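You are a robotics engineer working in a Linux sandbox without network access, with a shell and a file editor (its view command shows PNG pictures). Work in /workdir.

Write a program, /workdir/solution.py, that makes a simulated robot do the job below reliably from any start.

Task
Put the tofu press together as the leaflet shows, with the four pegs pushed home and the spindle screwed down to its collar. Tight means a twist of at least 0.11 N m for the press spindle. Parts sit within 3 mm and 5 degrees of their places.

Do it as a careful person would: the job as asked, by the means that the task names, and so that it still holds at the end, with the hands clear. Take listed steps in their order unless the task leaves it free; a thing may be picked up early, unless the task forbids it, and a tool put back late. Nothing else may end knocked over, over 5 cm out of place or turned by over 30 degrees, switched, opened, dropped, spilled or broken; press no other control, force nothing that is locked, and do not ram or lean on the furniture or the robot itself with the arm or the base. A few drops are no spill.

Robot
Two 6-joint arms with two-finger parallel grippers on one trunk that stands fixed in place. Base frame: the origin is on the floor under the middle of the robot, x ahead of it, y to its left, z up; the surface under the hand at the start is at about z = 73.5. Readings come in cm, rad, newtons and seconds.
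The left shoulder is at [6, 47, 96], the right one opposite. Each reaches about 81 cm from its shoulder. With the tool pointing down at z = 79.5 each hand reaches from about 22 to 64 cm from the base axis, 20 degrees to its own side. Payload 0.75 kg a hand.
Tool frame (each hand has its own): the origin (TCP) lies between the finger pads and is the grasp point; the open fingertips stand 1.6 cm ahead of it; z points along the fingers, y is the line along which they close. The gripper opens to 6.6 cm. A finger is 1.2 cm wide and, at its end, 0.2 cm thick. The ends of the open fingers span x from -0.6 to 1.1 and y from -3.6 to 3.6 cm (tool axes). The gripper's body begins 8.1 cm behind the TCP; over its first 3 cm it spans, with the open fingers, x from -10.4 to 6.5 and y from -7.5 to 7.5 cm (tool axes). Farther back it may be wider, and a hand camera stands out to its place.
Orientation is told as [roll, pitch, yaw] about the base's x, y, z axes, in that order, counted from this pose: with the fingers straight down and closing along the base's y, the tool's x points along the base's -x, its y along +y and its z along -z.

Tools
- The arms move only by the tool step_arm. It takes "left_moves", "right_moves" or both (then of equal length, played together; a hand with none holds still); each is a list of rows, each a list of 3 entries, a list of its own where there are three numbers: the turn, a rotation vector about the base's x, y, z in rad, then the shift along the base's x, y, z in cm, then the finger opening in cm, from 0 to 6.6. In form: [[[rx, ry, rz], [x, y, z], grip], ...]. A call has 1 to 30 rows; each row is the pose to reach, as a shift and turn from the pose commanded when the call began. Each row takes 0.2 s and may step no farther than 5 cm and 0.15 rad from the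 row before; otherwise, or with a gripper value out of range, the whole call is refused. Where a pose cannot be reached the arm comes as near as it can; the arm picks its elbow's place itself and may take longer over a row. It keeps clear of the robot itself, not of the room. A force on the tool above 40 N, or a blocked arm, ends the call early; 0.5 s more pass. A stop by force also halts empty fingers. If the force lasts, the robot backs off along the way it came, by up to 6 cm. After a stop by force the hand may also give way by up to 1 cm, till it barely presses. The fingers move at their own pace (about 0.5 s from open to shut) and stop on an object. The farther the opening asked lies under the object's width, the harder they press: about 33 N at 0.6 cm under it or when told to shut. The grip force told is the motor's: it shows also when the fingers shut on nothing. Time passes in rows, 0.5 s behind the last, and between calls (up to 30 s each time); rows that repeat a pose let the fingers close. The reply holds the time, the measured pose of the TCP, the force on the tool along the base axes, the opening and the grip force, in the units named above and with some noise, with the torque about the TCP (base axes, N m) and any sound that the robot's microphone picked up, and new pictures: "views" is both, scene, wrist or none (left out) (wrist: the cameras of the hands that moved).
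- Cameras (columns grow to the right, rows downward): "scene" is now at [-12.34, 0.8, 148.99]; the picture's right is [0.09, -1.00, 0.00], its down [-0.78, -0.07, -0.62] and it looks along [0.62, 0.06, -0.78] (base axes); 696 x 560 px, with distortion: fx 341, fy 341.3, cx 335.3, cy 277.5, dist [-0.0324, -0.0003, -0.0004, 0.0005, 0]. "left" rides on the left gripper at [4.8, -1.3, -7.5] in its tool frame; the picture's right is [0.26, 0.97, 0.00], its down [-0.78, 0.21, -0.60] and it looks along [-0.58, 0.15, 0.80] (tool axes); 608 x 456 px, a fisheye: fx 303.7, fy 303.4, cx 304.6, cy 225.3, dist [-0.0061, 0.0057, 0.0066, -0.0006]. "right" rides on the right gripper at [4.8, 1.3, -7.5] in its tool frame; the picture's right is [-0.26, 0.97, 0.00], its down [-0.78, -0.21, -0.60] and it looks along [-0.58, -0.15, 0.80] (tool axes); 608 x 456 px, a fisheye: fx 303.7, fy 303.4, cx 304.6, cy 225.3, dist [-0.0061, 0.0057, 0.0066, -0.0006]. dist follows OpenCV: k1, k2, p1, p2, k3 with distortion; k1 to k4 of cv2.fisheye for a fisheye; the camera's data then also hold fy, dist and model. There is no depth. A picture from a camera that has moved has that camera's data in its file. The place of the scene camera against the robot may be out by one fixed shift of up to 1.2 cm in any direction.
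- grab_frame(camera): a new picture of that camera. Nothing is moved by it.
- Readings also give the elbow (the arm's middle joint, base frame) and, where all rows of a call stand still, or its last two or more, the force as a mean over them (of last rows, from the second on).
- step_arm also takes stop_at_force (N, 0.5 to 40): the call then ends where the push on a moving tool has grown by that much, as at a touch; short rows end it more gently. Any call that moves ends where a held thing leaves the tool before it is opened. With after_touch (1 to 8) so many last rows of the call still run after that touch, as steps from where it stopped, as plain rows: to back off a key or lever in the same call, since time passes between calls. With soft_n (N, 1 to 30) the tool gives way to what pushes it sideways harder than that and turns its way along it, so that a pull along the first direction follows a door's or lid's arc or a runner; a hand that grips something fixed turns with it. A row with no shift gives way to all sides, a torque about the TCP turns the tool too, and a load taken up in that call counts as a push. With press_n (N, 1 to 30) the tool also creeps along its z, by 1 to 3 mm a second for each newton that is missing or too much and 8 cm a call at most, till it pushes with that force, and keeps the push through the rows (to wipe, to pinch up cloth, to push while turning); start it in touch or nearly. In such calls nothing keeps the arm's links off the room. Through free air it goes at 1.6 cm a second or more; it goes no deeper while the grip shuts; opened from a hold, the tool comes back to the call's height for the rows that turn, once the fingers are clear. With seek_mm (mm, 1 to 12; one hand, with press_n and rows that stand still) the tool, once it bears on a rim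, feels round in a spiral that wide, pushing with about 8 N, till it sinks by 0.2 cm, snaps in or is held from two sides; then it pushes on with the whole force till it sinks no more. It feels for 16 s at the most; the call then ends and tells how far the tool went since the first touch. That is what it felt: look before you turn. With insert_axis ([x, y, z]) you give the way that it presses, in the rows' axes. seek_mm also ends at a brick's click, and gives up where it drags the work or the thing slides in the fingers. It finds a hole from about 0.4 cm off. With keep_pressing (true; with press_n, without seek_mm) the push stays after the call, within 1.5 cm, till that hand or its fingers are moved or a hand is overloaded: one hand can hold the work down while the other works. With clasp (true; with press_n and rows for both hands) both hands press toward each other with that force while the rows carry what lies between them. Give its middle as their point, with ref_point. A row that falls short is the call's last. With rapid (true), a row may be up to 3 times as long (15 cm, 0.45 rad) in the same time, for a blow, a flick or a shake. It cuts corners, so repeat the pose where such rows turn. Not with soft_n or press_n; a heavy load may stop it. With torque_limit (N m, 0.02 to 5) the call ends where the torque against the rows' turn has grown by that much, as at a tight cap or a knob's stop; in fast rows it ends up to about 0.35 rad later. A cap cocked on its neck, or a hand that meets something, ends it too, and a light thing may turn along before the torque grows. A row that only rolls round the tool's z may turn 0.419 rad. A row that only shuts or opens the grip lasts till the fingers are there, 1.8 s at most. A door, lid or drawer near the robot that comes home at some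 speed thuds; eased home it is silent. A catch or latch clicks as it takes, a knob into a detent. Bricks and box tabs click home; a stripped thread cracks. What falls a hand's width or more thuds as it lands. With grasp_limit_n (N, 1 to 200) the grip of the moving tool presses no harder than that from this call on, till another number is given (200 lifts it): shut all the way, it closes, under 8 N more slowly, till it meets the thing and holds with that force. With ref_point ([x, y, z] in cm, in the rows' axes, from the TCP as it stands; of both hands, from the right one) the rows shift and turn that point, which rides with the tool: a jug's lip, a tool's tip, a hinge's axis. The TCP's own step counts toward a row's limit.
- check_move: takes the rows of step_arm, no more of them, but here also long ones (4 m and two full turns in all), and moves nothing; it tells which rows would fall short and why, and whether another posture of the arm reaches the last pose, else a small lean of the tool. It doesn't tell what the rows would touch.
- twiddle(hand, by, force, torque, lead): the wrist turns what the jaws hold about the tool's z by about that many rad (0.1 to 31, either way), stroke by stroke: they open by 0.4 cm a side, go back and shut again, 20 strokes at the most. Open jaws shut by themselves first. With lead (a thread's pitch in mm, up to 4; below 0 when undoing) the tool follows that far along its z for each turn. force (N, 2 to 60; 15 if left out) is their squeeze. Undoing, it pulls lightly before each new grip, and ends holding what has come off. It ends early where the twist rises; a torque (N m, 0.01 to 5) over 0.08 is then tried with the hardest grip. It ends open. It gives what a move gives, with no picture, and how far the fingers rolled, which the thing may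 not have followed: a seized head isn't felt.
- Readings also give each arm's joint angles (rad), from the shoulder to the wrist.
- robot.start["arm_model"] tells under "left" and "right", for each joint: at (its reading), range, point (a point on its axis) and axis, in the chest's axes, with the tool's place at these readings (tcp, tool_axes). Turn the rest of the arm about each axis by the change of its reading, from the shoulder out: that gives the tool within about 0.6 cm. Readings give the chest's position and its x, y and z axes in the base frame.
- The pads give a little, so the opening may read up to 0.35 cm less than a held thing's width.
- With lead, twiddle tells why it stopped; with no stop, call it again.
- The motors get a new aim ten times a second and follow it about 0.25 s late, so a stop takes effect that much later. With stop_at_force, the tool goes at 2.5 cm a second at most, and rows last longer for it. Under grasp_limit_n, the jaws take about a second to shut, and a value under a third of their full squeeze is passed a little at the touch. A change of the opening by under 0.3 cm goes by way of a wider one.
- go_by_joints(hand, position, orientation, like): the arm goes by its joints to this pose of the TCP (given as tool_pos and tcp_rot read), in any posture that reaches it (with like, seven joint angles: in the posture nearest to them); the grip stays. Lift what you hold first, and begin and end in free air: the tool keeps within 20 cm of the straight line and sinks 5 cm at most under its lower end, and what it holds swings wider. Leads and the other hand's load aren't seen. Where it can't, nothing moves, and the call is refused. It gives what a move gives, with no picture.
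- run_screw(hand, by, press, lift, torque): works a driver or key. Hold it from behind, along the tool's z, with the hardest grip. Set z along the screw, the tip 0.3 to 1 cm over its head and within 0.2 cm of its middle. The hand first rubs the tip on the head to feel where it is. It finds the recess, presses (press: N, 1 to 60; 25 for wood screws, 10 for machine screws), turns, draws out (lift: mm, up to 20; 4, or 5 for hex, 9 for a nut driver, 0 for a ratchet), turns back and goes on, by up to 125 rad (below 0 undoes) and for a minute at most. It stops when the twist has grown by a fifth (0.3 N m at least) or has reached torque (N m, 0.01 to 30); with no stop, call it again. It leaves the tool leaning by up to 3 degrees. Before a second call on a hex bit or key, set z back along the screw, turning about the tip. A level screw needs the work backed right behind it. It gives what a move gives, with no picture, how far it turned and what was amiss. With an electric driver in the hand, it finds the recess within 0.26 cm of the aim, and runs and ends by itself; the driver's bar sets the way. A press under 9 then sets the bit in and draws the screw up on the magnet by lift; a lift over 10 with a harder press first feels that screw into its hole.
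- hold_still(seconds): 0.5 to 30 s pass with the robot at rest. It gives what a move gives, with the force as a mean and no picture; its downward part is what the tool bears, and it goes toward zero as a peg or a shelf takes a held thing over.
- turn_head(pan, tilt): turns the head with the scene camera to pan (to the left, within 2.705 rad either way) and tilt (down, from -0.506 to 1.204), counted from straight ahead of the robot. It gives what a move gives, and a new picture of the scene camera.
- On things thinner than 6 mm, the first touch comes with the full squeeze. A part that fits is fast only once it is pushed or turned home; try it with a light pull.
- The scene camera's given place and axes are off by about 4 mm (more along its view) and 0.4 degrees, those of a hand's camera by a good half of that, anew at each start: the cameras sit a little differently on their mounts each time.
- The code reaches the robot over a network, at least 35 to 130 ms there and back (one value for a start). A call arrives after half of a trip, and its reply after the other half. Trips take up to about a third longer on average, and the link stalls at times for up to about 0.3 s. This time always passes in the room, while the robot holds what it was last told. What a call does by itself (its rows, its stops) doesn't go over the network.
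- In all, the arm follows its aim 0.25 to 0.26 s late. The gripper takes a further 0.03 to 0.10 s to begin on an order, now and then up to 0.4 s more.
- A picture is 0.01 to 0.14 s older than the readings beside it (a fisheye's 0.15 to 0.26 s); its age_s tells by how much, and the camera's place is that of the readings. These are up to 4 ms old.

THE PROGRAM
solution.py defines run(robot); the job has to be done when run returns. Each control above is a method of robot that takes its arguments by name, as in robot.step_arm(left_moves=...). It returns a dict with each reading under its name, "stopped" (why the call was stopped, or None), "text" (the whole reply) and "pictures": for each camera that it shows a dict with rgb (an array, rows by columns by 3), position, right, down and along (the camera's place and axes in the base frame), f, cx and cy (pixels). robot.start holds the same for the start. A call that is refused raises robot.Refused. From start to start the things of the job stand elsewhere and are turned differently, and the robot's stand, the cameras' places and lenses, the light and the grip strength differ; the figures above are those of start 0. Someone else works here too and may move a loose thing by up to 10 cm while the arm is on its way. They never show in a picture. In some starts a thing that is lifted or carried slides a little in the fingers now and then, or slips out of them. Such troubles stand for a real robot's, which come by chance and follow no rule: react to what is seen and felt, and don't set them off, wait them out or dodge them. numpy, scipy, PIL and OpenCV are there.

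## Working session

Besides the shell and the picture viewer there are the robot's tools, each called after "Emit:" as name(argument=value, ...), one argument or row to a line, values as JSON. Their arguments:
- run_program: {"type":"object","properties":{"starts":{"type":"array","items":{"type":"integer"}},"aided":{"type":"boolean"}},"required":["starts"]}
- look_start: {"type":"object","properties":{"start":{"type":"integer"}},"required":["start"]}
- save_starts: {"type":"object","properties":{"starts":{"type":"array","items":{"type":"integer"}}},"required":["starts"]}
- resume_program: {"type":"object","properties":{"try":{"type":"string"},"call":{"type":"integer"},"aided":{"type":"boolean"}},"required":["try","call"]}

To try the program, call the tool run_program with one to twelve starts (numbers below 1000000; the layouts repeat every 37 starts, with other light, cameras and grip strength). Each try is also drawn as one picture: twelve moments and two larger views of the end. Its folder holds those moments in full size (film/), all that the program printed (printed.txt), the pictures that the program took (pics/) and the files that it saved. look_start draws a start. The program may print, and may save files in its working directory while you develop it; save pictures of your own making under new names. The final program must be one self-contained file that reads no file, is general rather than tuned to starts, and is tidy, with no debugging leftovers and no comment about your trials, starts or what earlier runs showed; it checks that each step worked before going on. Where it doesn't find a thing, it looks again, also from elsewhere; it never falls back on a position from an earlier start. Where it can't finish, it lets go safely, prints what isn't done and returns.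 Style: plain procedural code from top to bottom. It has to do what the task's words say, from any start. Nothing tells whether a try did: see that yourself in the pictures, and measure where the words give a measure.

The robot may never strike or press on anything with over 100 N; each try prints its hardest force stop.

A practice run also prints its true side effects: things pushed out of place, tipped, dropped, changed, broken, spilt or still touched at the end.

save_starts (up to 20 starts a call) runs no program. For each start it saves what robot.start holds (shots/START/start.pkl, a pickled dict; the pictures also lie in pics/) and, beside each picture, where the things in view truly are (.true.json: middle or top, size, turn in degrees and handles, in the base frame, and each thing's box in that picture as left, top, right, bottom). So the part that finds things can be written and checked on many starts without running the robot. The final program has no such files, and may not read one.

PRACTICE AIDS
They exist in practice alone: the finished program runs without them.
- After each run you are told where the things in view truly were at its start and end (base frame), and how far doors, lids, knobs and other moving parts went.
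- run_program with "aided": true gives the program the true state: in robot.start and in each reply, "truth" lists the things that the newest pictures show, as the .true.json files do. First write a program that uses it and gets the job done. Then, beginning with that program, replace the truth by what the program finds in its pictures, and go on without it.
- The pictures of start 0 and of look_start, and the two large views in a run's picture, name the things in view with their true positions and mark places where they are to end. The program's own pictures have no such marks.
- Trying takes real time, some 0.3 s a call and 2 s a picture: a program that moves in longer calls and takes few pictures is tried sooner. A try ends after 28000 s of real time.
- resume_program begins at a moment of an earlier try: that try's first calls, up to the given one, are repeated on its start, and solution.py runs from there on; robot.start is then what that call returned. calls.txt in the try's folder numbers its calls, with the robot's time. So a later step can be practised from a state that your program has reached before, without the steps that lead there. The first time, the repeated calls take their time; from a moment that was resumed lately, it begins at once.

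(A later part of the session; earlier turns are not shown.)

```bash
cd /workdir; ls; ls src dev; wc -l src/*; cat src/10_math.py src/20_models.py src/30_state.py
```

```text
build.py
dev
old
pics
runs
shots
solution.py
src
start0
dev:
a.png
an1.py
b.png
ba.pkl
ba.py
ba2.pkl
ba2.py
bg
cam.py
cap.py
d2.py
d3.py
d4.py
dims.py
dv.py
e1.py
e_tmp.py
ed.py
err.pkl
err.py
err2.py
exp1.py
exp2.py
fing.py
fr.py
furn.py
g1.py
geo0.py
grip.py
idx.py
index.pkl
j1.py
j10.pkl
j10.py
j11.py
j12.py
j13.py
j14.py
j2.py
j3.py
j4.py
j5.py
j6.py
j7.py
j8.py
j9.py
k1.py
k2.py
k3.py
k4.py
k5.py
lay.py
lg
lib0.py
lib1.py
o1.txt
o2.txt
q1.py
q10.py
q11.py
q12.py
q13.py
q14.py
q2.py
q3.py
q4.py
q5.py
q6.py
q7.py
q8.py
q9.py
s1.txt
s2.txt
sm.py
sol.py
sol_011.py
spindles.pkl
stop1.py
stub.py
sub1.py
t1.py
t2.py
t3.py
t4.py
t5.py
tail.py
top.py
v1.py
v2.py
v3.py
v4.py
v5.py
vis0.py

src:
10_math.py
20_models.py
30_state.py
40_vision.py
45_search.py
50_plan.py
60_motion.py
65_look.py
70_task.py
   169 src/10_math.py
   162 src/20_models.py
   142 src/30_state.py
   215 src/40_vision.py
   183 src/45_search.py
   414 src/50_plan.py
   183 src/60_motion.py
   119 src/65_look.py
   632 src/70_task.py
  2219 total
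"""Put the tofu press together in the order of its leaflet.

Every part, both hands and the three cameras are nodes of one pose estimate. Pictures correct
it by matching the edges of solid models, and each grasp, handover and insertion is planned
from it and then checked against new pictures. Lengths are in cm, angles in rad, and poses are
4 x 4 matrices.
"""
import cv2
import numpy as np
from scipy.sparse.csgraph import dijkstra
from scipy.spatial.transform import Rotation

HANDS = ("left", "right")
OTHER = {"left": "right", "right": "left"}
SIDE = {"left": 1, "right": -1}
BOTH = (-1, 1)
X, Y, Z = 0, 1, 2
PI = np.pi
EYE = np.eye(4)
UP = np.array([0.0, 0.0, 1.0])
TABLE_HEIGHT = 73.5
RANDOM = np.random.default_rng(0)
inv = np.linalg.inv


# ---------------------------------------------------------------- poses

def norm(v):
    return np.sqrt(np.einsum("...i,...i", v, v))


def unit(v):
    return v / (norm(v)[..., None] + 1e-12)


def shift(p):
    p = np.asarray(p, float)
    pose = np.zeros(p.shape[:-1] + (4, 4)) + EYE
    pose[..., :3, 3] = p
    return pose


def turn(axis, angle):
    pose = np.zeros(np.shape(angle) + (4, 4)) + EYE
    i, j = (axis + 1) % 3, (axis + 2) % 3
    pose[..., i, i] = pose[..., j, j] = np.cos(angle)
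    pose[..., j, i] = np.sin(angle)
    pose[..., i, j] = -np.sin(angle)
    return pose


def turns(count):
    """Evenly spaced turns about z."""
    return turn(Z, np.arange(count) * 2 * PI / count)


def at(pose, points):
    """Points carried by one pose or by each of many."""
    return points @ np.swapaxes(pose[..., :3, :3], -1, -2) + pose[..., None, :3, 3]


def from_step(step):
    """The pose given by a shift and a rotation vector."""
    step = np.array(step, float)
    pose = shift(step[..., :3])
    pose[..., :3, :3] = Rotation.from_rotvec(step[..., 3:]).as_matrix()
    return pose


def to_step(pose):
    return np.concatenate([pose[..., :3, 3], Rotation.from_matrix(pose[..., :3, :3]).as_rotvec()], -1)


def adjoint(pose):
    """Maps a small step in a pose's own axes to the same step in its parent's axes."""
    axes, out = pose[:3, :3], np.zeros((6, 6))
    out[:3, :3] = out[3:, 3:] = axes
    out[:3, 3:] = np.cross(pose[:3, 3], axes.T).T
    return out


def grid(*ranges):
    return np.stack(np.meshgrid(*ranges, indexing="ij"), -1).reshape(-1, len(ranges))


# ---------------------------------------------------------------- the arms

JOINT_AXES = (Z, Y, Y, Z, Y, Z)
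UPPER_ARM, FOREARM, WRIST_TO_TCP = (6.0, 0.0, 30.0), 30.0, 19.97
JOINT_LOW = np.array([-2.0, -1.2, 0.42, -2.8, 0.22, -2.9])
JOINT_HIGH = np.array([2.0, 1.22, 2.7, 2.8, 2.12, 2.9])
JOINT_STOPS = np.array([3.05, 1.22, 3.1, 3.05, 2.19, 3.05])
PAD, FINGERTIP = (0.3, 0.0, 0.6), (0.42, 0.0, 1.57)


def shoulder(hand):
    return np.array([6.0, 47.0 * SIDE[hand], 96.0])


def arm_frames(hand, q):
    """The poses of the six joints and of the tool."""
    none = (0, 0, 0)
    pose, frames = shift(shoulder(hand)), []
    for k, link in enumerate((none, none, UPPER_ARM, (0, 0, FOREARM), none, none)):
        pose = pose @ shift(link) @ turn(JOINT_AXES[k], q[..., k])
        frames.append(pose)
    return frames + [pose @ shift((0, 0, WRIST_TO_TCP))]


def tool_pose(hand, q):
    return arm_frames(hand, q)[-1]


def joints_for(hand, pose):
    """Joint angles, elbow up, for tool poses; a pose too far away gets an elbow out of range."""
    wrist = pose[..., :3, 3] - WRIST_TO_TCP * pose[..., :3, 2] - shoulder(hand)
    upper, crank = np.hypot(UPPER_ARM[X], UPPER_ARM[Z]), np.arctan2(UPPER_ARM[X], UPPER_ARM[Z])
    bend = np.arccos(np.clip((norm(wrist) ** 2 - upper ** 2 - FOREARM ** 2) / (2 * upper * FOREARM), -1, 1))
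    lean = np.arctan2(norm(wrist[..., :2]), wrist[..., Z])
    lean = lean - np.arctan2(FOREARM * np.sin(bend), upper + FOREARM * np.cos(bend))
    waist = np.arctan2(wrist[..., Y], wrist[..., X])
    rest = turn(Y, -lean - bend) @ turn(Z, -waist) @ pose
    return np.stack([waist, lean - crank, bend + crank, np.arctan2(rest[..., 1, 2], rest[..., 0, 2]),
                     np.arccos(np.clip(rest[..., 2, 2], -1, 1)), np.arctan2(rest[..., 2, 1], -rest[..., 2, 0])], -1)


def leeway(q):
    """How far a posture is from the nearest joint limit."""
    return np.minimum(q - JOINT_LOW, JOINT_HIGH - q).min(-1)


def finger_balls():
    """Balls (x, y, z, radius) that fill the finger whose pad lies in the plane y = 0."""
    balls = []
    for z in (1.45, 1.1, 0.7, 0.2, -0.4, -1.1, -1.9, -2.9, -4.0, -5.4):
        inner, outer = max(0, -0.13 * z), min(0.92 - 0.43 * z, 2.9)
        radius = (outer - inner) / 2
        back, front = min(-0.5, -0.62 + 0.35 * z) + 0.6 * radius, 1.27 - 0.24 * z - 0.6 * radius
        balls += [(x, inner + radius, z, radius) for x in np.linspace(back, front, 4)]
    return np.array(balls + [(x, 1.9, -7.2, 1.6) for x in (-1.4, 1.4)])


def body_balls(hand):
    """Balls that fill the gripper's rail, motor, bracket and camera."""
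    rail = [(x, y, -9.6, 2.0) for x in (-1.2, 1.2) for y in np.linspace(-6.2, 6.2, 6)]
    motor = [(-1.0, 0, -13.0, 3.8), (-0.5, 0, -16.5, 3.8)]
    bracket = [(-5.5, 0, -12.5, 2.0)] + [(x, y, -12.2, 2.8) for x in (-8.0, -9.6) for y in (-0.8, 0.8)]
    return np.array(rail + motor + bracket + [(5.3, -1.4 * SIDE[hand], -8.3, 1.8)])


FINGER_BALLS = finger_balls()
HAND_BALLS = {hand: np.vstack([FINGER_BALLS, FINGER_BALLS * [1, -1, 1, 1], body_balls(hand)]) for hand in HANDS}


def hand_balls(hand, opening):
    """Centres, in the tool's axes, and radii of the hand's balls at one or many openings."""
    balls = HAND_BALLS[hand]
    jaw = np.sign(balls[:, :3]) * [0, 0.5, 0] * (np.arange(len(balls)) < 2 * len(FINGER_BALLS))[:, None]
    return balls[:, :3] + np.multiply.outer(opening, jaw), balls[:, 3]


def arm_balls(hand, q, opening):
    """Centres and radii of balls that fill the arm and the hand at one or many postures."""
    frames, (centres, radii) = arm_frames(hand, q), hand_balls(hand, opening)
    upper, fore = np.linspace((0, 0, 16), (3, 0, 30), 3), np.linspace((0, 0, 0), (0, 0, FOREARM), 9)
    centres = np.concatenate([at(frames[1], upper), at(frames[2], fore), at(frames[6], centres)], -2)
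    return centres, np.r_[[5.5] * len(upper), [4.5] * len(fore), radii]


# ---------------------------------------------------------------- solid models

UNKNOWN, BLUE, WHITE, PALE, RED, DARK = range(6)
# Per material: log red/blue, log red/green, and log brightness against the mat's.
COLOURS = np.array([[0, 0, 0], [-0.5, -0.24, 0], [0, 0, 0.3], [0.4, 0.14, 0.2], [0.61, 0.3, -0.4], [0.3, 0.21, -0.5]])

PLATE, SOCKET_X, SOCKET_TOP, SLAT_X, LONG_Y, SHORT_X = 2.0, 11.54, 5.6, 3.11, 5.07, 6.54
SHOULDER_Z, LOWER_HOLE, UPPER_HOLE, BEAM_TOP = 13.0, 2.03, 15.75, 2.2
PEG_SHANK, PEG_LENGTH = 4.6, 6.8
THREAD_Z, COLLAR_Z, KNOB_Z, KNOB_TOP, KNOB_FLATS, KNOB_WIDTH = 3.05, 5.1, 6.6, 8.45, 3.88, 4.3


def box(x, y, low, high, length, width, material, rotation=EYE):
    half = np.array([length, width, high - low]) / 2
    return shift((x, y, (low + high) / 2)) @ rotation, half, False, material


def post(x, y, low, high, radius, material):
    return shift((x, y, (low + high) / 2)), np.array([radius, radius, (high - low) / 2]), True, material


def ring(centre, radius, rotation=EYE):
    """Points and directions along the rim of a hole."""
    rim = shift(centre) @ rotation @ turns(max(8, int(22 * radius))) @ shift((radius, 0, 0))
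    return rim[:, :3, 3], rim[:, :3, Y]


def material_at(solids, points):
    found = np.full(len(points), -1)
    for frame, half, is_round, material in solids:
        u = np.abs(at(inv(frame), points)) / half
        found[(u.max(1) <= 1) & (norm(u[:, :2]) * is_round <= 1)] = material
    return found


def solid_edges(half, is_round):
    """Points on a solid's edges, with the edges' directions and the normals of both faces."""
    edges, axes = [], np.eye(3)
    if is_round:
        for end in BOTH:
            points, along = ring((0, 0, end * half[Z]), half[X])
            edges.append((points, along, unit(points * [1, 1, 0]), unit(points * [0, 0, 1])))
    else:
        for k, a, b in grid(range(3), BOTH, BOTH):
            one, two = a * axes[k - 1], b * axes[k - 2]
            count = int(np.clip(half[k] / 0.17, 1, 24))
            points = (np.linspace(-1, 1, 2 * count + 1)[1::2, None] * axes[k] + one + two) * half
            edges.append(np.broadcast_arrays(points, axes[k], one, two))
    return [np.vstack(column) for column in zip(*edges)]


def shape(solids, rings=(), scenery=()):
    """A model: its solids, its outer edges, and points that fill it. Scenery gives no edges."""
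    edges = list(rings)
    for frame, half, is_round, material in solids:
        points, along, one, two = solid_edges(half, is_round)
        beside = [material_at(solids, at(frame, points + 0.01 * way)) for way in (one + two, one - two, two - one)]
        outer = (np.array(beside) != material).all(0)
        edges.append((at(frame, points[outer]), along[outer] @ frame[:3, :3].T))
    points, along = (np.vstack(column) for column in zip(*edges))
    cloud = RANDOM.uniform(points.min(0), points.max(0), (3000, 3))
    cloud = cloud[material_at(solids, cloud) >= 0][:240]
    frames, half, is_round, material = (np.array(column) for column in zip(*solids, *scenery))
    return dict(frames=frames, half=half, round=is_round, material=material, points=points, along=along,
                cloud=cloud, cloud_material=material_at(solids, cloud))


def mat_shape():
    """The work mat, from the middle of its top, with the fixtures on and around it."""
    scenery = [box(7.5, -8.5, -5, -1.2, 75, 130, PALE), box(-5.5, -62.5, -1.2, 6.5, 41, 29, UNKNOWN),
               box(17.0, 22.5, -1.8, 28, 0.5, 42, UNKNOWN, turn(Y, 0.48)), box(37, -53, -1.2, 9, 18, 28, UNKNOWN)]
    scenery += [box(0, 59, -1.2, 70, 120, 2, UNKNOWN)]
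    fixtures = [box(-24.47, -27.5, 0, 1.4, 0.6, 17.6, WHITE), box(-20.35, -27.5, 0, 1.8, 0.6, 16.8, WHITE)]
    fixtures += [box(x, 34.25, 0, 1.8, 0.8, 16.6, WHITE) for x in (-13.5, -7.5)]
    fixtures += [box(1, y, 0, 1.8, 3.78, 4.78, WHITE) for y in (-22, -29.5)]
    fixtures += [post(1, -38.5, 0, 1.8, 1.28, WHITE), post(-11.5, -38.5, 0, 1.3, 1.16, WHITE)]
    return shape([box(0, 0, -1.2, 0, 56, 90, BLUE)] + fixtures[4:], scenery=scenery + fixtures[:4])


def bed_shape():
    solids, rings = [box(0, 0, 0, PLATE, 28, 16, PALE)], []
    for a, b in grid(BOTH, BOTH):
        solids += [box(a * SOCKET_X + b * 1.945, 0, PLATE, SOCKET_TOP, 0.77, 3.68, RED),
                   box(a * SOCKET_X, b * 1.45, PLATE, SOCKET_TOP, 3.12, 0.78, RED),
                   box(0, a * LONG_Y + b * 0.82, PLATE, PLATE + 0.67, 9, 0.35, RED),
                   box(a * 8.92, b * LONG_Y, PLATE, PLATE + 0.67, 0.35, 1.56, RED),
                   post(a * SLAT_X, b * 2.2, PLATE, PLATE + 1.02, 0.39, RED)]
        rings.append(ring((a * SOCKET_X, b * 1.84, PLATE + LOWER_HOLE), 0.45, turn(X, PI / 2)))
    return shape(solids, rings)


def upright_shape():
    return shape([box(0, 0, 0, SHOULDER_Z, 3, 2, RED), box(0, 0, SHOULDER_Z, 17.6, 1.8, 2, RED)],
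                 [ring((0, y, z), 0.45, turn(X, PI / 2)) for y in BOTH for z in (LOWER_HOLE, UPPER_HOLE)])


def beam_shape():
    solids, end = [box(0, 0, 0, BEAM_TOP, 2 * SOCKET_X - 1.95, 3.6, RED)], 14 - SOCKET_X - 0.975
    solids += [box(a * (14 - end / 2), 0, 0, BEAM_TOP, end, 3.6, RED) for a in BOTH]
    solids += [box(a * SOCKET_X, b * 1.4325, 0, BEAM_TOP, 1.95, 0.735, RED) for a in BOTH for b in BOTH]
    return shape(solids, [ring((0, 0, z), 0.97) for z in (0, BEAM_TOP)])


def slat_shape():
    drains = [ring((x, y, 1.6), 0.18) for x in (-1.4, 1.4) for y in (-3, -1.5, 0, 1.5, 3)]
    return shape([box(0, 0, 0, 1.6, 4.6, 7.8, PALE)], drains + [ring((0, y, 1.6), 0.455) for y in (-2.2, 2.2)])


def side_shape(length, notch, notch_low):
    """A side of the mould, with two notches through its upper or its lower half."""
    end = length / 2 - notch - 0.61
    return shape([box(0, 0, 3 - notch_low, 6 - notch_low, length, 1.1, PALE),
                  box(0, 0, notch_low, notch_low + 3, 2 * notch - 1.22, 1.1, PALE)]
                 + [box(a * (length - end) / 2, 0, notch_low, notch_low + 3, end, 1.1, PALE) for a in BOTH])


def spindle_shape():
    knob = [box(0, 0, KNOB_Z, KNOB_TOP, KNOB_FLATS / 3 ** 0.5, KNOB_FLATS, RED, third) for third in turns(3)]
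    return shape([post(0, 0, 0, THREAD_Z, 0.75, RED), post(0, 0, THREAD_Z, COLLAR_Z, 0.85, RED),
                  post(0, 0, COLLAR_Z, KNOB_Z, 1.31, RED)] + knob)


SHAPES = {
    "mat": mat_shape(), "bed": bed_shape(), "upright": upright_shape(), "beam": beam_shape(), "slat": slat_shape(),
    "long side": side_shape(17.2, SHORT_X, 3), "short side": side_shape(14.2, LONG_Y, 0), "spindle": spindle_shape(),
    "lid": shape([box(0, 0, 0, 1.1, 11.6, 8.6, PALE), box(0, 0, 1.1, 5.2, 6, 2.8, RED)], [ring((0, 0, 5.2), 0.67)]),
    "block": shape([post(0, 0, 0, 1, 0.59, RED), post(0, 0, 1, 3.7, 1.8, RED), post(0, 0, 3.7, 4, 1.5, RED)]),
    "peg": shape([post(0, 0, 0, 0.5, 0.32, DARK), post(0, 0, 0.5, PEG_SHANK, 0.4, DARK),
                  post(0, 0, PEG_SHANK, PEG_LENGTH, 0.8, DARK)]),
}
# Per kind of part, largest first: how many there are, how many turns about z leave it the same,
# and the turns by which it can rest on a flat surface, the usual one first.
ON_FACE = [turn(X, PI / 2)]
KINDS = {
    "bed": (1, 2, [EYE]),
    "beam": (1, 2, [EYE] + ON_FACE),
    "long side": (2, 2, [EYE] + ON_FACE),
    "short side": (2, 2, [EYE] + ON_FACE),
    "lid": (1, 2, [EYE, turn(X, 2.19)]),
    "upright": (2, 2, [EYE, turn(Y, PI / 2)] + ON_FACE),
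    "slat": (2, 2, [EYE, turn(Y, PI / 2)]),
    "spindle": (1, 24, [EYE, turn(X, PI), turn(X, 1.39)]),
    "block": (1, 24, [EYE, turn(X, PI), turn(X, 0.69)] + ON_FACE),
    "peg": (4, 24, [turn(X, 1.48)]),
}
PARTS = {f"{kind} {k + 1}" if count > 1 else kind: kind for kind, (count, _, _) in KINDS.items() for k in range(count)}
# Where the racks on the mat hold their parts.
RACK_SLOTS = {
    "short side": [shift((-10.5, y, 0.3)) for y in (27.5, 32)],
    "long side": [shift((-10.5, y, 0.3)) for y in (36.5, 41)],
    "peg": [shift((-18.4, y, 1.7)) @ turn(Y, -PI / 2) for y in (-20, -25, -30, -35)],
}


def model(name):
    return SHAPES[PARTS.get(name, name)]


def symmetries(name):
    return turns(KINDS[PARTS[name]][1])


# ---------------------------------------------------------------- the pose estimate

# A node has a pose in its parent's axes and six slots in the covariance. A hand hangs on its
# arm's joint readings plus their unknown offsets; its own pose is the small error left over.
NAMES = [hand + end for hand in HANDS for end in (" joints", "", " camera")] + ["scene camera", "mat", *PARTS]
SLOTS = {name: slice(6 * k, 6 * k + 6) for k, name in enumerate(NAMES)}
SIZE = 6 * len(NAMES)
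COVARIANCE = np.zeros((SIZE, SIZE))
PARENT, LOCAL = {}, {}
FITTED, SEATS = {}, {}  # the part of each finished job, and each such part's seat in the bed's axes
ARMS = {hand: {} for hand in HANDS}
WANDER = np.array([0.12, 0.12, 0.12, 0.0035, 0.0035, 0.0035])
SLIP = np.array([0.1, 0.01, 0.1, 0.003, 0.03, 0.003])
JOLT = np.array([0.1, 0.1, 0.1, 0.02, 0.02, 0.02])


def locate(name):
    """A node's pose in the base frame, and how that pose moves with the estimate's slots."""
    slope = np.zeros((6, SIZE))
    if name is None:
        return EYE, slope
    if name.endswith("joints"):
        hand = name.split()[0]
        frames = arm_frames(hand, ARMS[hand]["read"] + LOCAL[name])
        axes = np.array([frame[:3, axis] for frame, axis in zip(frames, JOINT_AXES)])
        slope[:, SLOTS[name]] = np.hstack([np.cross([frame[:3, 3] for frame in frames[:6]], axes), axes]).T
        return frames[6], slope
    pose, slope = locate(PARENT[name])
    pose = pose @ LOCAL[name]
    slope[:, SLOTS[name]] = adjoint(pose)
    return pose, slope


def pose_of(name):
    return locate(name)[0]


def relative(name, base):
    """A node's pose in another's axes, and how it moves in its own axes with the slots."""
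    (pose, slope), (base_pose, base_slope) = locate(name), locate(base)
    return inv(base_pose) @ pose, adjoint(inv(pose)) @ (slope - base_slope)


def posture(hand):
    return joints_for(hand, pose_of(hand))


def bodies():
    return [name for name in ("mat", *PARTS) if name in PARENT]


def held_by(hand):
    return next((name for name in PARTS if PARENT.get(name) == hand), None)


def nudge(step):
    for name in PARENT:
        part = step[SLOTS[name]]
        if part.any():
            LOCAL[name] = LOCAL[name] + part if name.endswith("joints") else LOCAL[name] @ from_step(part)


def loosen(name, spread, frame=None):
    """Add uncertainty to a node, along and about the axes of a frame (its own by default)."""
    carry = np.eye(6) if frame is None else adjoint(inv(pose_of(name)) @ frame)
    COVARIANCE[SLOTS[name], SLOTS[name]] += (carry * np.square(spread)) @ carry.T


def put(name, parent, pose, spread):
    """Start a node afresh at a pose in the base frame, uncertain along the base's axes."""
    PARENT[name], LOCAL[name] = parent, inv(pose_of(parent)) @ pose
    COVARIANCE[SLOTS[name]] = COVARIANCE[:, SLOTS[name]] = 0
    loosen(name, spread, shift(pose[:3, 3]))


def attach(name, parent):
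    """Let a part ride on another node from now on."""
    change = np.eye(SIZE)
    LOCAL[name], change[SLOTS[name]] = relative(name, parent)
    PARENT[name] = parent
    COVARIANCE[:] = change @ COVARIANCE @ change.T


def constrain(name, base, expected, spread):
    """Take in that a node is at an expected pose in another's axes, within a spread."""
    pose, slope = relative(name, base)
    gain = COVARIANCE @ slope.T @ inv(slope @ COVARIANCE @ slope.T + np.diag(np.square(spread)))
    nudge(gain @ to_step(inv(pose) @ expected))
    COVARIANCE[:] -= gain @ slope @ COVARIANCE


def wander(hand, amount):
    """Forget part of what is known of a hand's leftover error, as its arm has moved."""
    keep = np.exp(-amount)
    LOCAL[hand] = from_step(keep * to_step(LOCAL[hand]))
    COVARIANCE[SLOTS[hand]] *= keep
    COVARIANCE[:, SLOTS[hand]] *= keep
    loosen(hand, WANDER * np.sqrt(1 - keep ** 2))


def may_slip(hand, amount):
    """Allow for a hand's load having slid or turned between the pads."""
    if held_by(hand):
        loosen(held_by(hand), amount * SLIP, pose_of(hand) @ shift(PAD))


def remember():
    return dict(PARENT), dict(LOCAL), COVARIANCE.copy()


def restore(state):
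    PARENT.clear()
    PARENT.update(state[0])
    LOCAL.update(state[1])
    COVARIANCE[:] = state[2]


def read_joints(reply, hand):
    roll, pitch, yaw = reply[hand + "_tcp_rot"]
    pose = shift(reply[hand + "_tool_pos"]) @ turn(Z, yaw) @ turn(Y, pitch) @ turn(X, roll) @ turn(Y, PI)
    return joints_for(hand, pose)


def stated_pose(picture):
    pose = shift(picture["position"])
    pose[:3, :3] = np.transpose([picture["right"], picture["down"], picture["along"]])
    return from_step(to_step(pose))


def begin_estimate(start):
    for table in (PARENT, FITTED, SEATS):
        table.clear()
    COVARIANCE[:] = 0
    for hand in HANDS:
        joints, read = hand + " joints", read_joints(start, hand)
        ARMS[hand].update(read=read, width=start[hand + "_grip_width"])
        PARENT[joints], LOCAL[joints] = None, np.zeros(6)
        COVARIANCE[SLOTS[joints], SLOTS[joints]] = np.diag(np.square([0.025, 0.015, 0.015, 0.05, 0.03, 0.04]))
        put(hand, joints, tool_pose(hand, read), WANDER)
        put(hand + " camera", hand, stated_pose(start["pictures"][hand]), [0.25] * 3 + [0.005] * 3)
```

```bash
cd /workdir; cat src/40_vision.py src/45_search.py
```

```text
# ---------------------------------------------------------------- matching edges

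def project(picture, points):
    """Pixels of points given in the camera's axes."""
    k, x, y, z = picture["dist"], points[..., X], points[..., Y], points[..., Z]
    if picture["model"] == "fisheye":
        off = np.hypot(x, y) + 1e-9
        angle = np.arctan2(off, z)
        a2 = angle * angle
        scale = angle * (1 + a2 * (k[0] + a2 * (k[1] + a2 * (k[2] + a2 * k[3])))) / off
        u, v = x * scale, y * scale
    else:
        x, y = x / z, y / z
        r2 = x * x + y * y
        scale = 1 + r2 * (k[0] + r2 * (k[1] + r2 * k[4]))
        u = x * scale + 2 * k[2] * x * y + k[3] * (r2 + 2 * x * x)
        v = y * scale + 2 * k[3] * x * y + k[2] * (r2 + 2 * y * y)
    return np.stack([picture["cx"] + picture["f"] * u, picture["cy"] + picture["fy"] * v], -1)


def in_frame(picture, points, pixels):
    height, width = picture["rgb"].shape[:2]
    return ((pixels > 4) & (pixels < (width - 5, height - 5))).all(-1) & (points[..., Z] > 0.53 * norm(points))


def camera_pose(picture):
    return pose_of(picture["node"]) @ picture["offset"]


def prepare(picture, camera):
    """A picture with its linear colours and with the arms as its camera has them before it."""
    picture = dict(picture, camera=camera, node=camera + " camera", offset=EYE)
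    picture["linear"] = cv2.GaussianBlur((picture["rgb"].astype(np.float32) / 255) ** 2.2, (0, 0), 0.6)
    picture["balls"] = arms_before(camera, camera_pose(picture), {hand: posture(hand) for hand in HANDS})
    return picture


def arms_before(camera, view, postures):
    """The balls of both arms in a camera's axes, without the one that the camera is in."""
    balls = []
    for hand in HANDS:
        centres, radii = arm_balls(hand, postures[hand], ARMS[hand]["width"])
        balls.append(np.c_[at(inv(view), centres), radii + (0.15 if hand == camera else 0.25)])
    balls = np.vstack(balls)
    return balls[norm(balls[:, :3]) > balls[:, 3] + 1]


def arm_depth(balls, rays):
    """How far each ray runs before it meets an arm."""
    along = rays @ balls[:, :3].T
    return np.where(along > np.sqrt(norm(balls[:, :3]) ** 2 - balls[:, 3] ** 2), along, 1e3).min(1)


def solids_in(view, names):
    """The solids of the named bodies in a camera's axes."""
    solids = {key: np.concatenate([model(name)[key] for name in names]) for key in ("half", "round", "material")}
    solids["frames"] = np.concatenate([inv(view) @ pose_of(name) @ model(name)["frames"] for name in names])
    solids["material"] = np.r_[solids["material"], UNKNOWN]
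    return solids


def cast(solids, rays, shrink=0.0):
    """Per ray from the camera: the distance to the first solid, and three times its number plus its face's axis."""
    half, centres = solids["half"] - shrink, solids["frames"][:, :3, 3]
    tangent = norm(centres) ** 2 - norm(half) ** 2
    ray, solid = np.nonzero(rays @ centres.T > np.where(tangent > 0, np.sqrt(np.abs(tangent)), -1e9))
    scaled = solids["frames"][:, :3, :3] / half[:, None]
    origin = -np.einsum("mi,mij->mj", centres, scaled)[solid]
    way = np.einsum("ni,nij->nj", rays[ray], scaled[solid]) + 1e-12
    middle, extent = -origin / way, 1 / np.abs(way)
    k = solids["round"][solid]
    speed = norm(way[k, :2]) ** 2
    nearest = -(origin[k, :2] * way[k, :2]).sum(1) / speed
    chord = nearest ** 2 - (norm(origin[k, :2]) ** 2 - 1) / speed
    middle[k, :2], extent[k, :2] = nearest[:, None], (np.sign(chord) * np.sqrt(np.abs(chord)))[:, None]
    enter = middle - extent
    distance = enter.max(1)
    hits = np.nonzero((distance < (middle + extent).min(1)) & (distance > 0))[0]
    hits = hits[np.argsort(-distance[hits])]
    depth, face = np.full(len(rays), 1e3), np.full(len(rays), -3)
    depth[ray[hits]], face[ray[hits]] = distance[hits], 3 * solid[hits] + enter[hits].argmax(1)
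    return depth, face


def finger_edges(opening):
    """Points and directions on the sharp edges of both fingers, in the tool's axes."""
    lines = np.array([[(-2.03, 0.52, -4), (-0.07, -0.01, 1.57)], [(-0.07, -0.01, 1.57), (0.92, -0.01, 1.555)],
                      [(0.92, 0.25, 1.555), (1.745, 1.945, -2.5)]])
    points, along = [], []
    for side, k in grid(BOTH, range(3)):
        start, end = (lines[k] + [0, opening / 2, 0]) * [1, side, 1]
        points.append(np.linspace(start, end, 14)[2:-2])
        along.append(np.tile(unit(end - start), (10, 1)))
    return np.vstack(points), np.vstack(along)


def outline(name, view):
    """A body's edges and the outlines of its round solids, in a camera's axes."""
    pose = inv(view) @ pose_of(name)
    if name in HANDS:
        points, along = finger_edges(ARMS[name]["width"])
        return at(pose, points), along @ pose[:3, :3].T
    body = model(name)
    points, along = [at(pose, body["points"])], [body["along"] @ pose[:3, :3].T]
    wooden = body["round"] & (body["material"] >= PALE)
    for frame, (radius, _, half) in zip(pose @ body["frames"][wooden], body["half"][wooden]):
        eye = -frame[:3, 3] @ frame[:3, :3]
        heights = np.linspace(-half, half, 2 * max(1, int(half / 0.15)) + 1)[1::2]
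        angles = np.arctan2(eye[Y], eye[X]) + np.multiply(BOTH, np.arccos(min(1, radius / norm(eye[:2]))))
        angle, height = grid(angles, heights).T
        points.append(at(frame, np.c_[radius * np.cos(angle), radius * np.sin(angle), height]))
        along.append(np.tile(frame[:3, Z], (len(angle), 1)))
    return np.vstack(points), np.vstack(along)


def expected_edges(picture, names):
    """The edge points of the named bodies that the picture should show."""
    view = camera_pose(picture)
    solids, outlines = solids_in(view, bodies()), [outline(name, view) for name in names]
    owner = np.concatenate([np.full(len(points), k) for k, (points, _) in enumerate(outlines)])
    points, along = (np.vstack(column) for column in zip(*outlines))
    pixels, rays, distance = project(picture, points), unit(points), norm(points)
    finger = np.array([name in HANDS for name in names])[owner]
    own = np.array([name == picture["camera"] for name in names])[owner]
    k = np.nonzero(in_frame(picture, points, pixels) & (own | ~finger))[0]
    k = k[own[k] | (arm_depth(picture["balls"], rays[k]) > distance[k])]
    k = k[cast(solids, rays[k], 0.01)[0] > distance[k] - 0.005]
    points, pixels, across = points[k], pixels[k], unit(np.cross(rays[k], along[k]))
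    tangent = 100 * (project(picture, points + 0.01 * along[k]) - pixels)
    normal = unit(tangent)[:, ::-1] * [-1, 1]
    scale = 100 * ((project(picture, points + 0.01 * across) - pixels) * normal).sum(1, keepdims=True) + 1e-9
    beside = unit(points + across / scale * np.array([-2.6, -0.3, 0.3, 2.6])[:, None, None])
    faces = cast(solids, beside.reshape(-1, 3))[1].reshape(4, -1)
    return dict(owner=owner[k], pixels=pixels, tangent=unit(tangent), normal=normal,
                slope=np.c_[across, np.cross(points, across)] * scale,
                materials=solids["material"][faces[[0, 3]] // 3] * ~own[k],
                length=np.minimum(1, norm(tangent) / 10),
                lone=own[k] | (faces[0] == faces[1]) & (faces[2] == faces[3]))


def edges_near(picture, edges, reach):
    """Offsets and strengths of the picture's best edges across each expected edge point."""
    offsets = np.arange(-reach - 3, reach + 3.1, 0.5)
    profile = 0
    for aside in (-1.2, 0, 1.2):
        line = (edges["pixels"] + aside * edges["tangent"])[:, None] + offsets[:, None] * edges["normal"][:, None]
        profile += cv2.remap(picture["linear"], line.astype(np.float32), None, cv2.INTER_LINEAR,
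                             borderMode=cv2.BORDER_REPLICATE) / 3
    rise, shade = norm(profile[:, 5:-3] - profile[:, 3:-5]), 255 * profile ** (1 / 2.2)
    contrast = (norm(shade[:, 5:-3] - shade[:, 3:-5]) / (shade[:, 4:-4, 1] + 25)) ** 2
    hue = np.log((shade[..., :1] + 6) / (shade[..., :0:-1] + 6))
    change = (COLOURS[edges["materials"][1], :2] - COLOURS[edges["materials"][0], :2])[:, None]
    telling = edges["materials"].all(0)[:, None] & (norm(change) > 0.4)
    agreement = np.clip(2.5 * ((hue[:, 8:] - hue[:, :-8]) * change).sum(2) / (norm(change) ** 2 + 1e-6), 0.05, 1)
    strength = contrast / (contrast + 0.08 ** 2) * np.where(telling, agreement, 0.7)
    strength = strength[:, 1:-1] * ((rise[:, 1:-1] > rise[:, :-2]) & (rise[:, 1:-1] >= rise[:, 2:]))
    row, best = np.arange(len(rise))[:, None], np.argsort(-strength, axis=1)[:, :4]
    before, peak, after = rise[row, best], rise[row, best + 1], rise[row, best + 2]
    fine = 0.25 * np.clip((before - after) / (before - 2 * peak + after - 1e-9), -1, 1)
    return offsets[best + 5] + fine, strength[row, best]


def gather_edges(pictures, names, reach):
    """Expected and found edges of all pictures, and per picture and body how they move with the slots."""
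    found, slopes = [], []
    located = [locate(name)[1] for name in names]
    for number, picture in enumerate(pictures):
        into_camera, own = adjoint(inv(camera_pose(picture))), locate(picture["node"])[1]
        slopes += [into_camera @ (slope - own) for slope in located]
        edges = expected_edges(picture, names)
        if len(edges["owner"]):
            found.append((edges["owner"] + number * len(names), edges["slope"], edges["length"], edges["lone"],
                          *edges_near(picture, edges, reach)))
    return [np.concatenate(column) for column in zip(*found)], np.array(slopes)


def fit(pictures, names, reaches=(12, 6, 3)):
    """Correct the estimate by the pictures' edges.

    Returns, per body, how much of its edges should show and the share of that which was found.
    """
    total, seen, share = np.zeros(SIZE), np.zeros(len(names)), np.zeros(len(names))
    posterior = COVARIANCE
    for reach in reaches:
        found, slopes = gather_edges(pictures, names, reach)
        if not found:
            break
        group, slope, length, lone, offsets, strength = found
        member = (group == np.arange(len(slopes))[:, None]) * 1.0
        prior = (slopes @ COVARIANCE @ slopes.transpose(0, 2, 1))[group]
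        spread = 1.5 * np.sqrt(np.abs(np.einsum("ni,nij,nj->n", slope, prior, slope)))
        outer = (slope[:, :, None] * slope[:, None]).reshape(-1, 36)
        weight = length * np.where(lone, 1, 0.3 if reach > 3 else 0.05)
        step = np.zeros(SIZE)
        for blur in np.geomspace(reach / 2, reach / 5, 6):
            sigma = np.clip(spread, 0.6, blur)
            miss = offsets - (slope * (slopes @ step)[group]).sum(1)[:, None]
            pull = strength * np.exp(-0.5 * (miss / sigma[:, None]) ** 2)
            match = pull.sum(1) / (pull.sum(1) + 0.12)
            shown, matched = member @ weight, member @ (weight * match)
            trust = np.clip((matched / (shown + 1.5) - (0.2 if reach <= 3 else 0)) / 0.2, 0, 1) / (1 + matched / 80)
            noise = weight * match * trust[group] / (1.6 * sigma) ** 2
            aim = (pull * offsets).sum(1) / (pull.sum(1) + 1e-9)
            stacked = slopes.reshape(-1, SIZE).T
            information = stacked @ (((member * noise) @ outer).reshape(-1, 6, 6) @ slopes).reshape(-1, SIZE)
            posterior = np.linalg.solve(np.eye(SIZE) + COVARIANCE @ information, COVARIANCE)
            step = posterior @ (stacked @ ((member * (noise * aim)) @ slope).ravel() + information @ total) - total
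        nudge(step)
        total += step
        seen = shown.reshape(len(pictures), -1).sum(0)
        share = matched.reshape(len(pictures), -1).sum(0) / (seen + 1e-9)
    COVARIANCE[:] = (posterior + posterior.T) / 2
    return dict(zip(names, zip(seen, share)))


# ---------------------------------------------------------------- finding things by colour

FLAT = np.array([1, 1, 0, 0, 0, 1])
RESTING = np.array([0.6, 0.6, 0.04, 0.01, 0.01, 0.15])


def likeness(picture):
    """Per pixel and material, how well the colour suits, from 0 to 1."""
    red, green, blue = np.log(255 * picture["linear"] ** (1 / 2.2) + 6).transpose(2, 0, 1)
    colour = np.dstack([red - blue, red - green, green - 4.8])
    mat = (colour < (-0.27, -0.11, 1)).all(2) & (green > 4.1)
    if mat.sum() > 1500:
        colour -= np.median(colour[mat], 0) - COLOURS[BLUE]
    near = np.exp(-0.5 * norm((colour[:, :, None] - np.float32(COLOURS)) / np.float32([0.22, 0.1, 0.6])) ** 2)
    wood = np.clip((colour[..., :1] + colour[..., 1:2] - 0.1) / 0.2, 0, 1)
    suits = np.where(np.arange(len(COLOURS)) >= PALE, wood, 1 - wood) * (0.55 + 0.45 * near)
    suits[..., UNKNOWN] = 0.75
    return suits


def coarse_rays(picture):
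    """The rays through every third pixel."""
    height, width = picture["rgb"].shape[:2]
    pixels = grid(np.arange(1.0, height + 1, 3), np.arange(1.0, width + 1, 3))[:, None, ::-1].copy()
    lens = np.array([[picture["f"], 0, picture["cx"]], [0, picture["fy"], picture["cy"]], [0, 0, 1]])
    straighten = cv2.fisheye.undistortPoints if picture["model"] == "fisheye" else cv2.undistortPoints
    flat = straighten(pixels, lens, np.array(picture["dist"], float))[:, 0]
    return unit(np.c_[flat, np.ones(len(flat))])


def evidence(picture, names):
    """What the named bodies and the arms explain of a picture: depth and material per coarse ray."""
    if "suits" not in picture:
        rays = coarse_rays(picture)
        arms = np.concatenate([arm_depth(picture["balls"], some) for some in np.array_split(rays, 8)])
        picture.update(suits=likeness(picture), rays=rays, arms=arms)
    view = camera_pose(picture)
    depth, material = picture["arms"], np.full(len(picture["arms"]), UNKNOWN)
    if names:
        solids = solids_in(view, names)
        distance, face = cast(solids, picture["rays"])
        depth, material = np.minimum(depth, distance), np.where(distance < depth, solids["material"][face // 3], UNKNOWN)
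    return picture, inv(view), depth, material


def support(views, points, materials):
    """How much better the pictures are explained with these points, and how many of them they show."""
    gain = shown = 0
    for picture, into_camera, depth, explained in views:
        local = at(into_camera, points)
        pixels = project(picture, local)
        visible = in_frame(picture, local, pixels)
        column, row = np.moveaxis(np.rint(pixels * visible[..., None]).astype(int), -1, 0)
        ray = row // 3 * -(-picture["rgb"].shape[1] // 3) + column // 3
        visible &= norm(local) < depth[ray] + 0.3
        better = picture["suits"][row, column, materials] - picture["suits"][row, column, explained[ray]]
        gain, shown = gain + (better * visible).mean(-1), shown + visible.mean(-1)
    return gain, shown


def jiggle(poses, spread):
    """Poses moved at random along and about the base's axes."""
    centre = shift(poses[:, :3, 3])
    return centre @ from_step(RANDOM.normal(size=(len(poses), 6)) * spread) @ inv(centre) @ poses


def climb(score, poses, spread, rounds=4):
    """The best-scoring pose near the given ones."""
    for k in range(rounds):
        best = poses[np.argsort(-score(poses))[:8]]
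        poses = np.concatenate([best, jiggle(np.repeat(best, 12, 0), np.multiply(spread, 0.65 ** k))])
    return poses[np.argmax(score(poses))]


def resting_poses(name, any_way):
    """How a part may rest at the mat's origin: as laid out, or also as it may have fallen."""
    kind, body, poses = PARTS[name], model(name), []
    for rotation in KINDS[kind][2][:None if any_way or kind in ("block", "spindle") else 1]:
        middle = at(rotation, body["cloud"]).mean(0)
        poses.append(shift((-middle[X], -middle[Y], -at(rotation, body["points"])[:, Z].min())) @ rotation)
    if kind == "peg":
        poses.append(shift((0, 3.4, 1.7)) @ turn(X, PI / 2))
    return poses


def search(name, pictures, any_way=False):
    """The pose on the mat at which a part best explains what the others leave; None if none does."""
    body, mat = model(name), pose_of("mat")
    views = [evidence(picture, [other for other in bodies() if other != name]) for picture in pictures]

    def score(poses, count=160):
        return support(views, at(poses, body["cloud"][:count]), body["cloud_material"][:count])[0]

    spots, found = mat @ shift(grid(np.arange(-30, 32, 0.9), np.arange(-48, 49, 0.9), [0])), []
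    for rest in resting_poses(name, any_way):
        spun = at(turns(10) @ rest, body["cloud"][:10, None])[:, 0] * [0.4, 0.4, 1]
        likely = spots[np.argsort(-support(views, at(spots, spun), body["cloud_material"][:10])[0])[:200]]
        headings = turns(20)[:20 // min(KINDS[PARTS[name]][1], 20) if rest[Z, Z] > 0.99 else 20]
        poses = (likely[:, None] @ headings @ rest).reshape(-1, 4, 4)
        found.append(climb(score, poses[np.argsort(-score(poses, 30))[:100]], RESTING * FLAT))
    best = found[np.argmax(score(np.array(found)) * np.r_[1.15, np.ones(len(found) - 1)])]
    gain, shown = support(views, at(best, body["cloud"]), body["cloud_material"])
    if name in PARENT and gain < score(pose_of(name)) + 0.25:
        return None
    return best if gain > max(0.2, 0.3 * shown) else None


def fit_from(pictures, name, starts, shown=None):
    """Set a node to that of the starting poses from which its edges match best; the first is favoured."""
    before, trials = remember(), []
    for pose in starts:
        LOCAL[name] = inv(pose_of(PARENT[name])) @ pose
        seen, share = fit(pictures, [shown or name], (9, 3))[shown or name]
        trials.append((share * seen / (seen + 4) - 0.02 * bool(trials), LOCAL[name]))
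        restore(before)
    quality, LOCAL[name] = max(trials, key=lambda trial: trial[0])
    return quality


def find(name, pictures, any_way=False):
    """Search for a loose part and match its edges."""
    pose = search(name, pictures, any_way)
    if pose is None:
        return False
    exact = abs(pose[Z, Z]) > 0.99 and not PARTS[name].endswith("side")
    put(name, "mat", pose, RESTING + (0 if exact else np.array([0, 0, 0.2, 0.03, 0.03, 0])))
    spins = {"upright": turns(12)[:6], "spindle": turns(18)[:3]}.get(PARTS[name], [EYE])
    fit_from(pictures, name, pose @ spins)
    return True


def find_in_rack(name, pictures):
    """Look for a part in the free slots of its rack."""
    body, views = model(name), [evidence(picture, bodies()) for picture in pictures]
    for slot in RACK_SLOTS.get(PARTS[name], []):
        pose = pose_of("mat") @ slot
        gain, shown = support(views, at(pose, body["cloud"]), body["cloud_material"])
        if gain > 0.25 * shown and all(norm(pose_of(other)[:3, 3] - pose[:3, 3]) > 2 for other in bodies()):
            put(name, "mat", pose, [0.2, 0.1, 0.06, 0.015, 0.015, 0.02])
            return True
    return False


def find_mat(picture):
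    body, views = model("mat"), [evidence(picture, [])]
    points = grid(np.linspace(-27.5, 27.5, 18), np.linspace(-44.5, 44.5, 28), [0])
    poses = shift(grid(np.arange(40, 80, 3), np.arange(-24, 25, 3), [TABLE_HEIGHT - body["points"][:, Z].min()]))
    pose = climb(lambda some: support(views, at(some, points), BLUE)[0], poses, [2, 2, 0, 0, 0, 0.06], 6)
    put("mat", None, pose, [2, 2, 0.3, 0.002, 0.002, 0.03])
    return fit([picture], ["mat"], (14, 12, 6, 3))["mat"][1] > 0.4


def find_hand(hand, picture):
    """Learn how a hand's camera sits, by its fingers, and where the hand truly is, by the parts."""
    camera = hand + " camera"
    fit_from([picture], camera, jiggle(np.tile(pose_of(camera), (24, 1, 1)), [0.2] * 3 + [0] * 3), hand)
    fit([picture], [hand], (3,))
    _, into_camera, arms, unknown = evidence(picture, [])
    view, tool = camera_pose(picture), pose_of(hand)
    solids = solids_in(view, bodies())
    depth, face = cast(solids, picture["rays"])
    materials = solids["material"][face // 3]
    wooden = np.nonzero(face // 3 >= len(model("mat")["half"]))[0]
    k = np.concatenate([RANDOM.permutation(group)[:300] for group in (wooden, np.nonzero(materials == BLUE)[0])])
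    points = at(view, picture["rays"][k] * depth[k, None])
    views = [(picture, into_camera, arms, unknown)]

    def score(poses):
        gain, shown = support(views, at(tool @ inv(poses), points), materials[k])
        return (gain - 0.02) / (shown + 0.03)

    spread = np.array([0.7] * 3 + [0.05] * 3)
    best = climb(score, jiggle(np.tile(tool, (1200, 1, 1)), spread), spread / 2, 6)
    constrain(hand, "mat", inv(pose_of("mat")) @ best, [0.7] * 3 + [0.015] * 3)
    fit([picture], bodies(), (16, 12, 6, 3))


def pin(picture):
    """Fix a picture's camera to the mat, so that it can be used after the camera has moved on."""
    picture.update(offset=inv(pose_of("mat")) @ camera_pose(picture), node="mat")
    return picture
```

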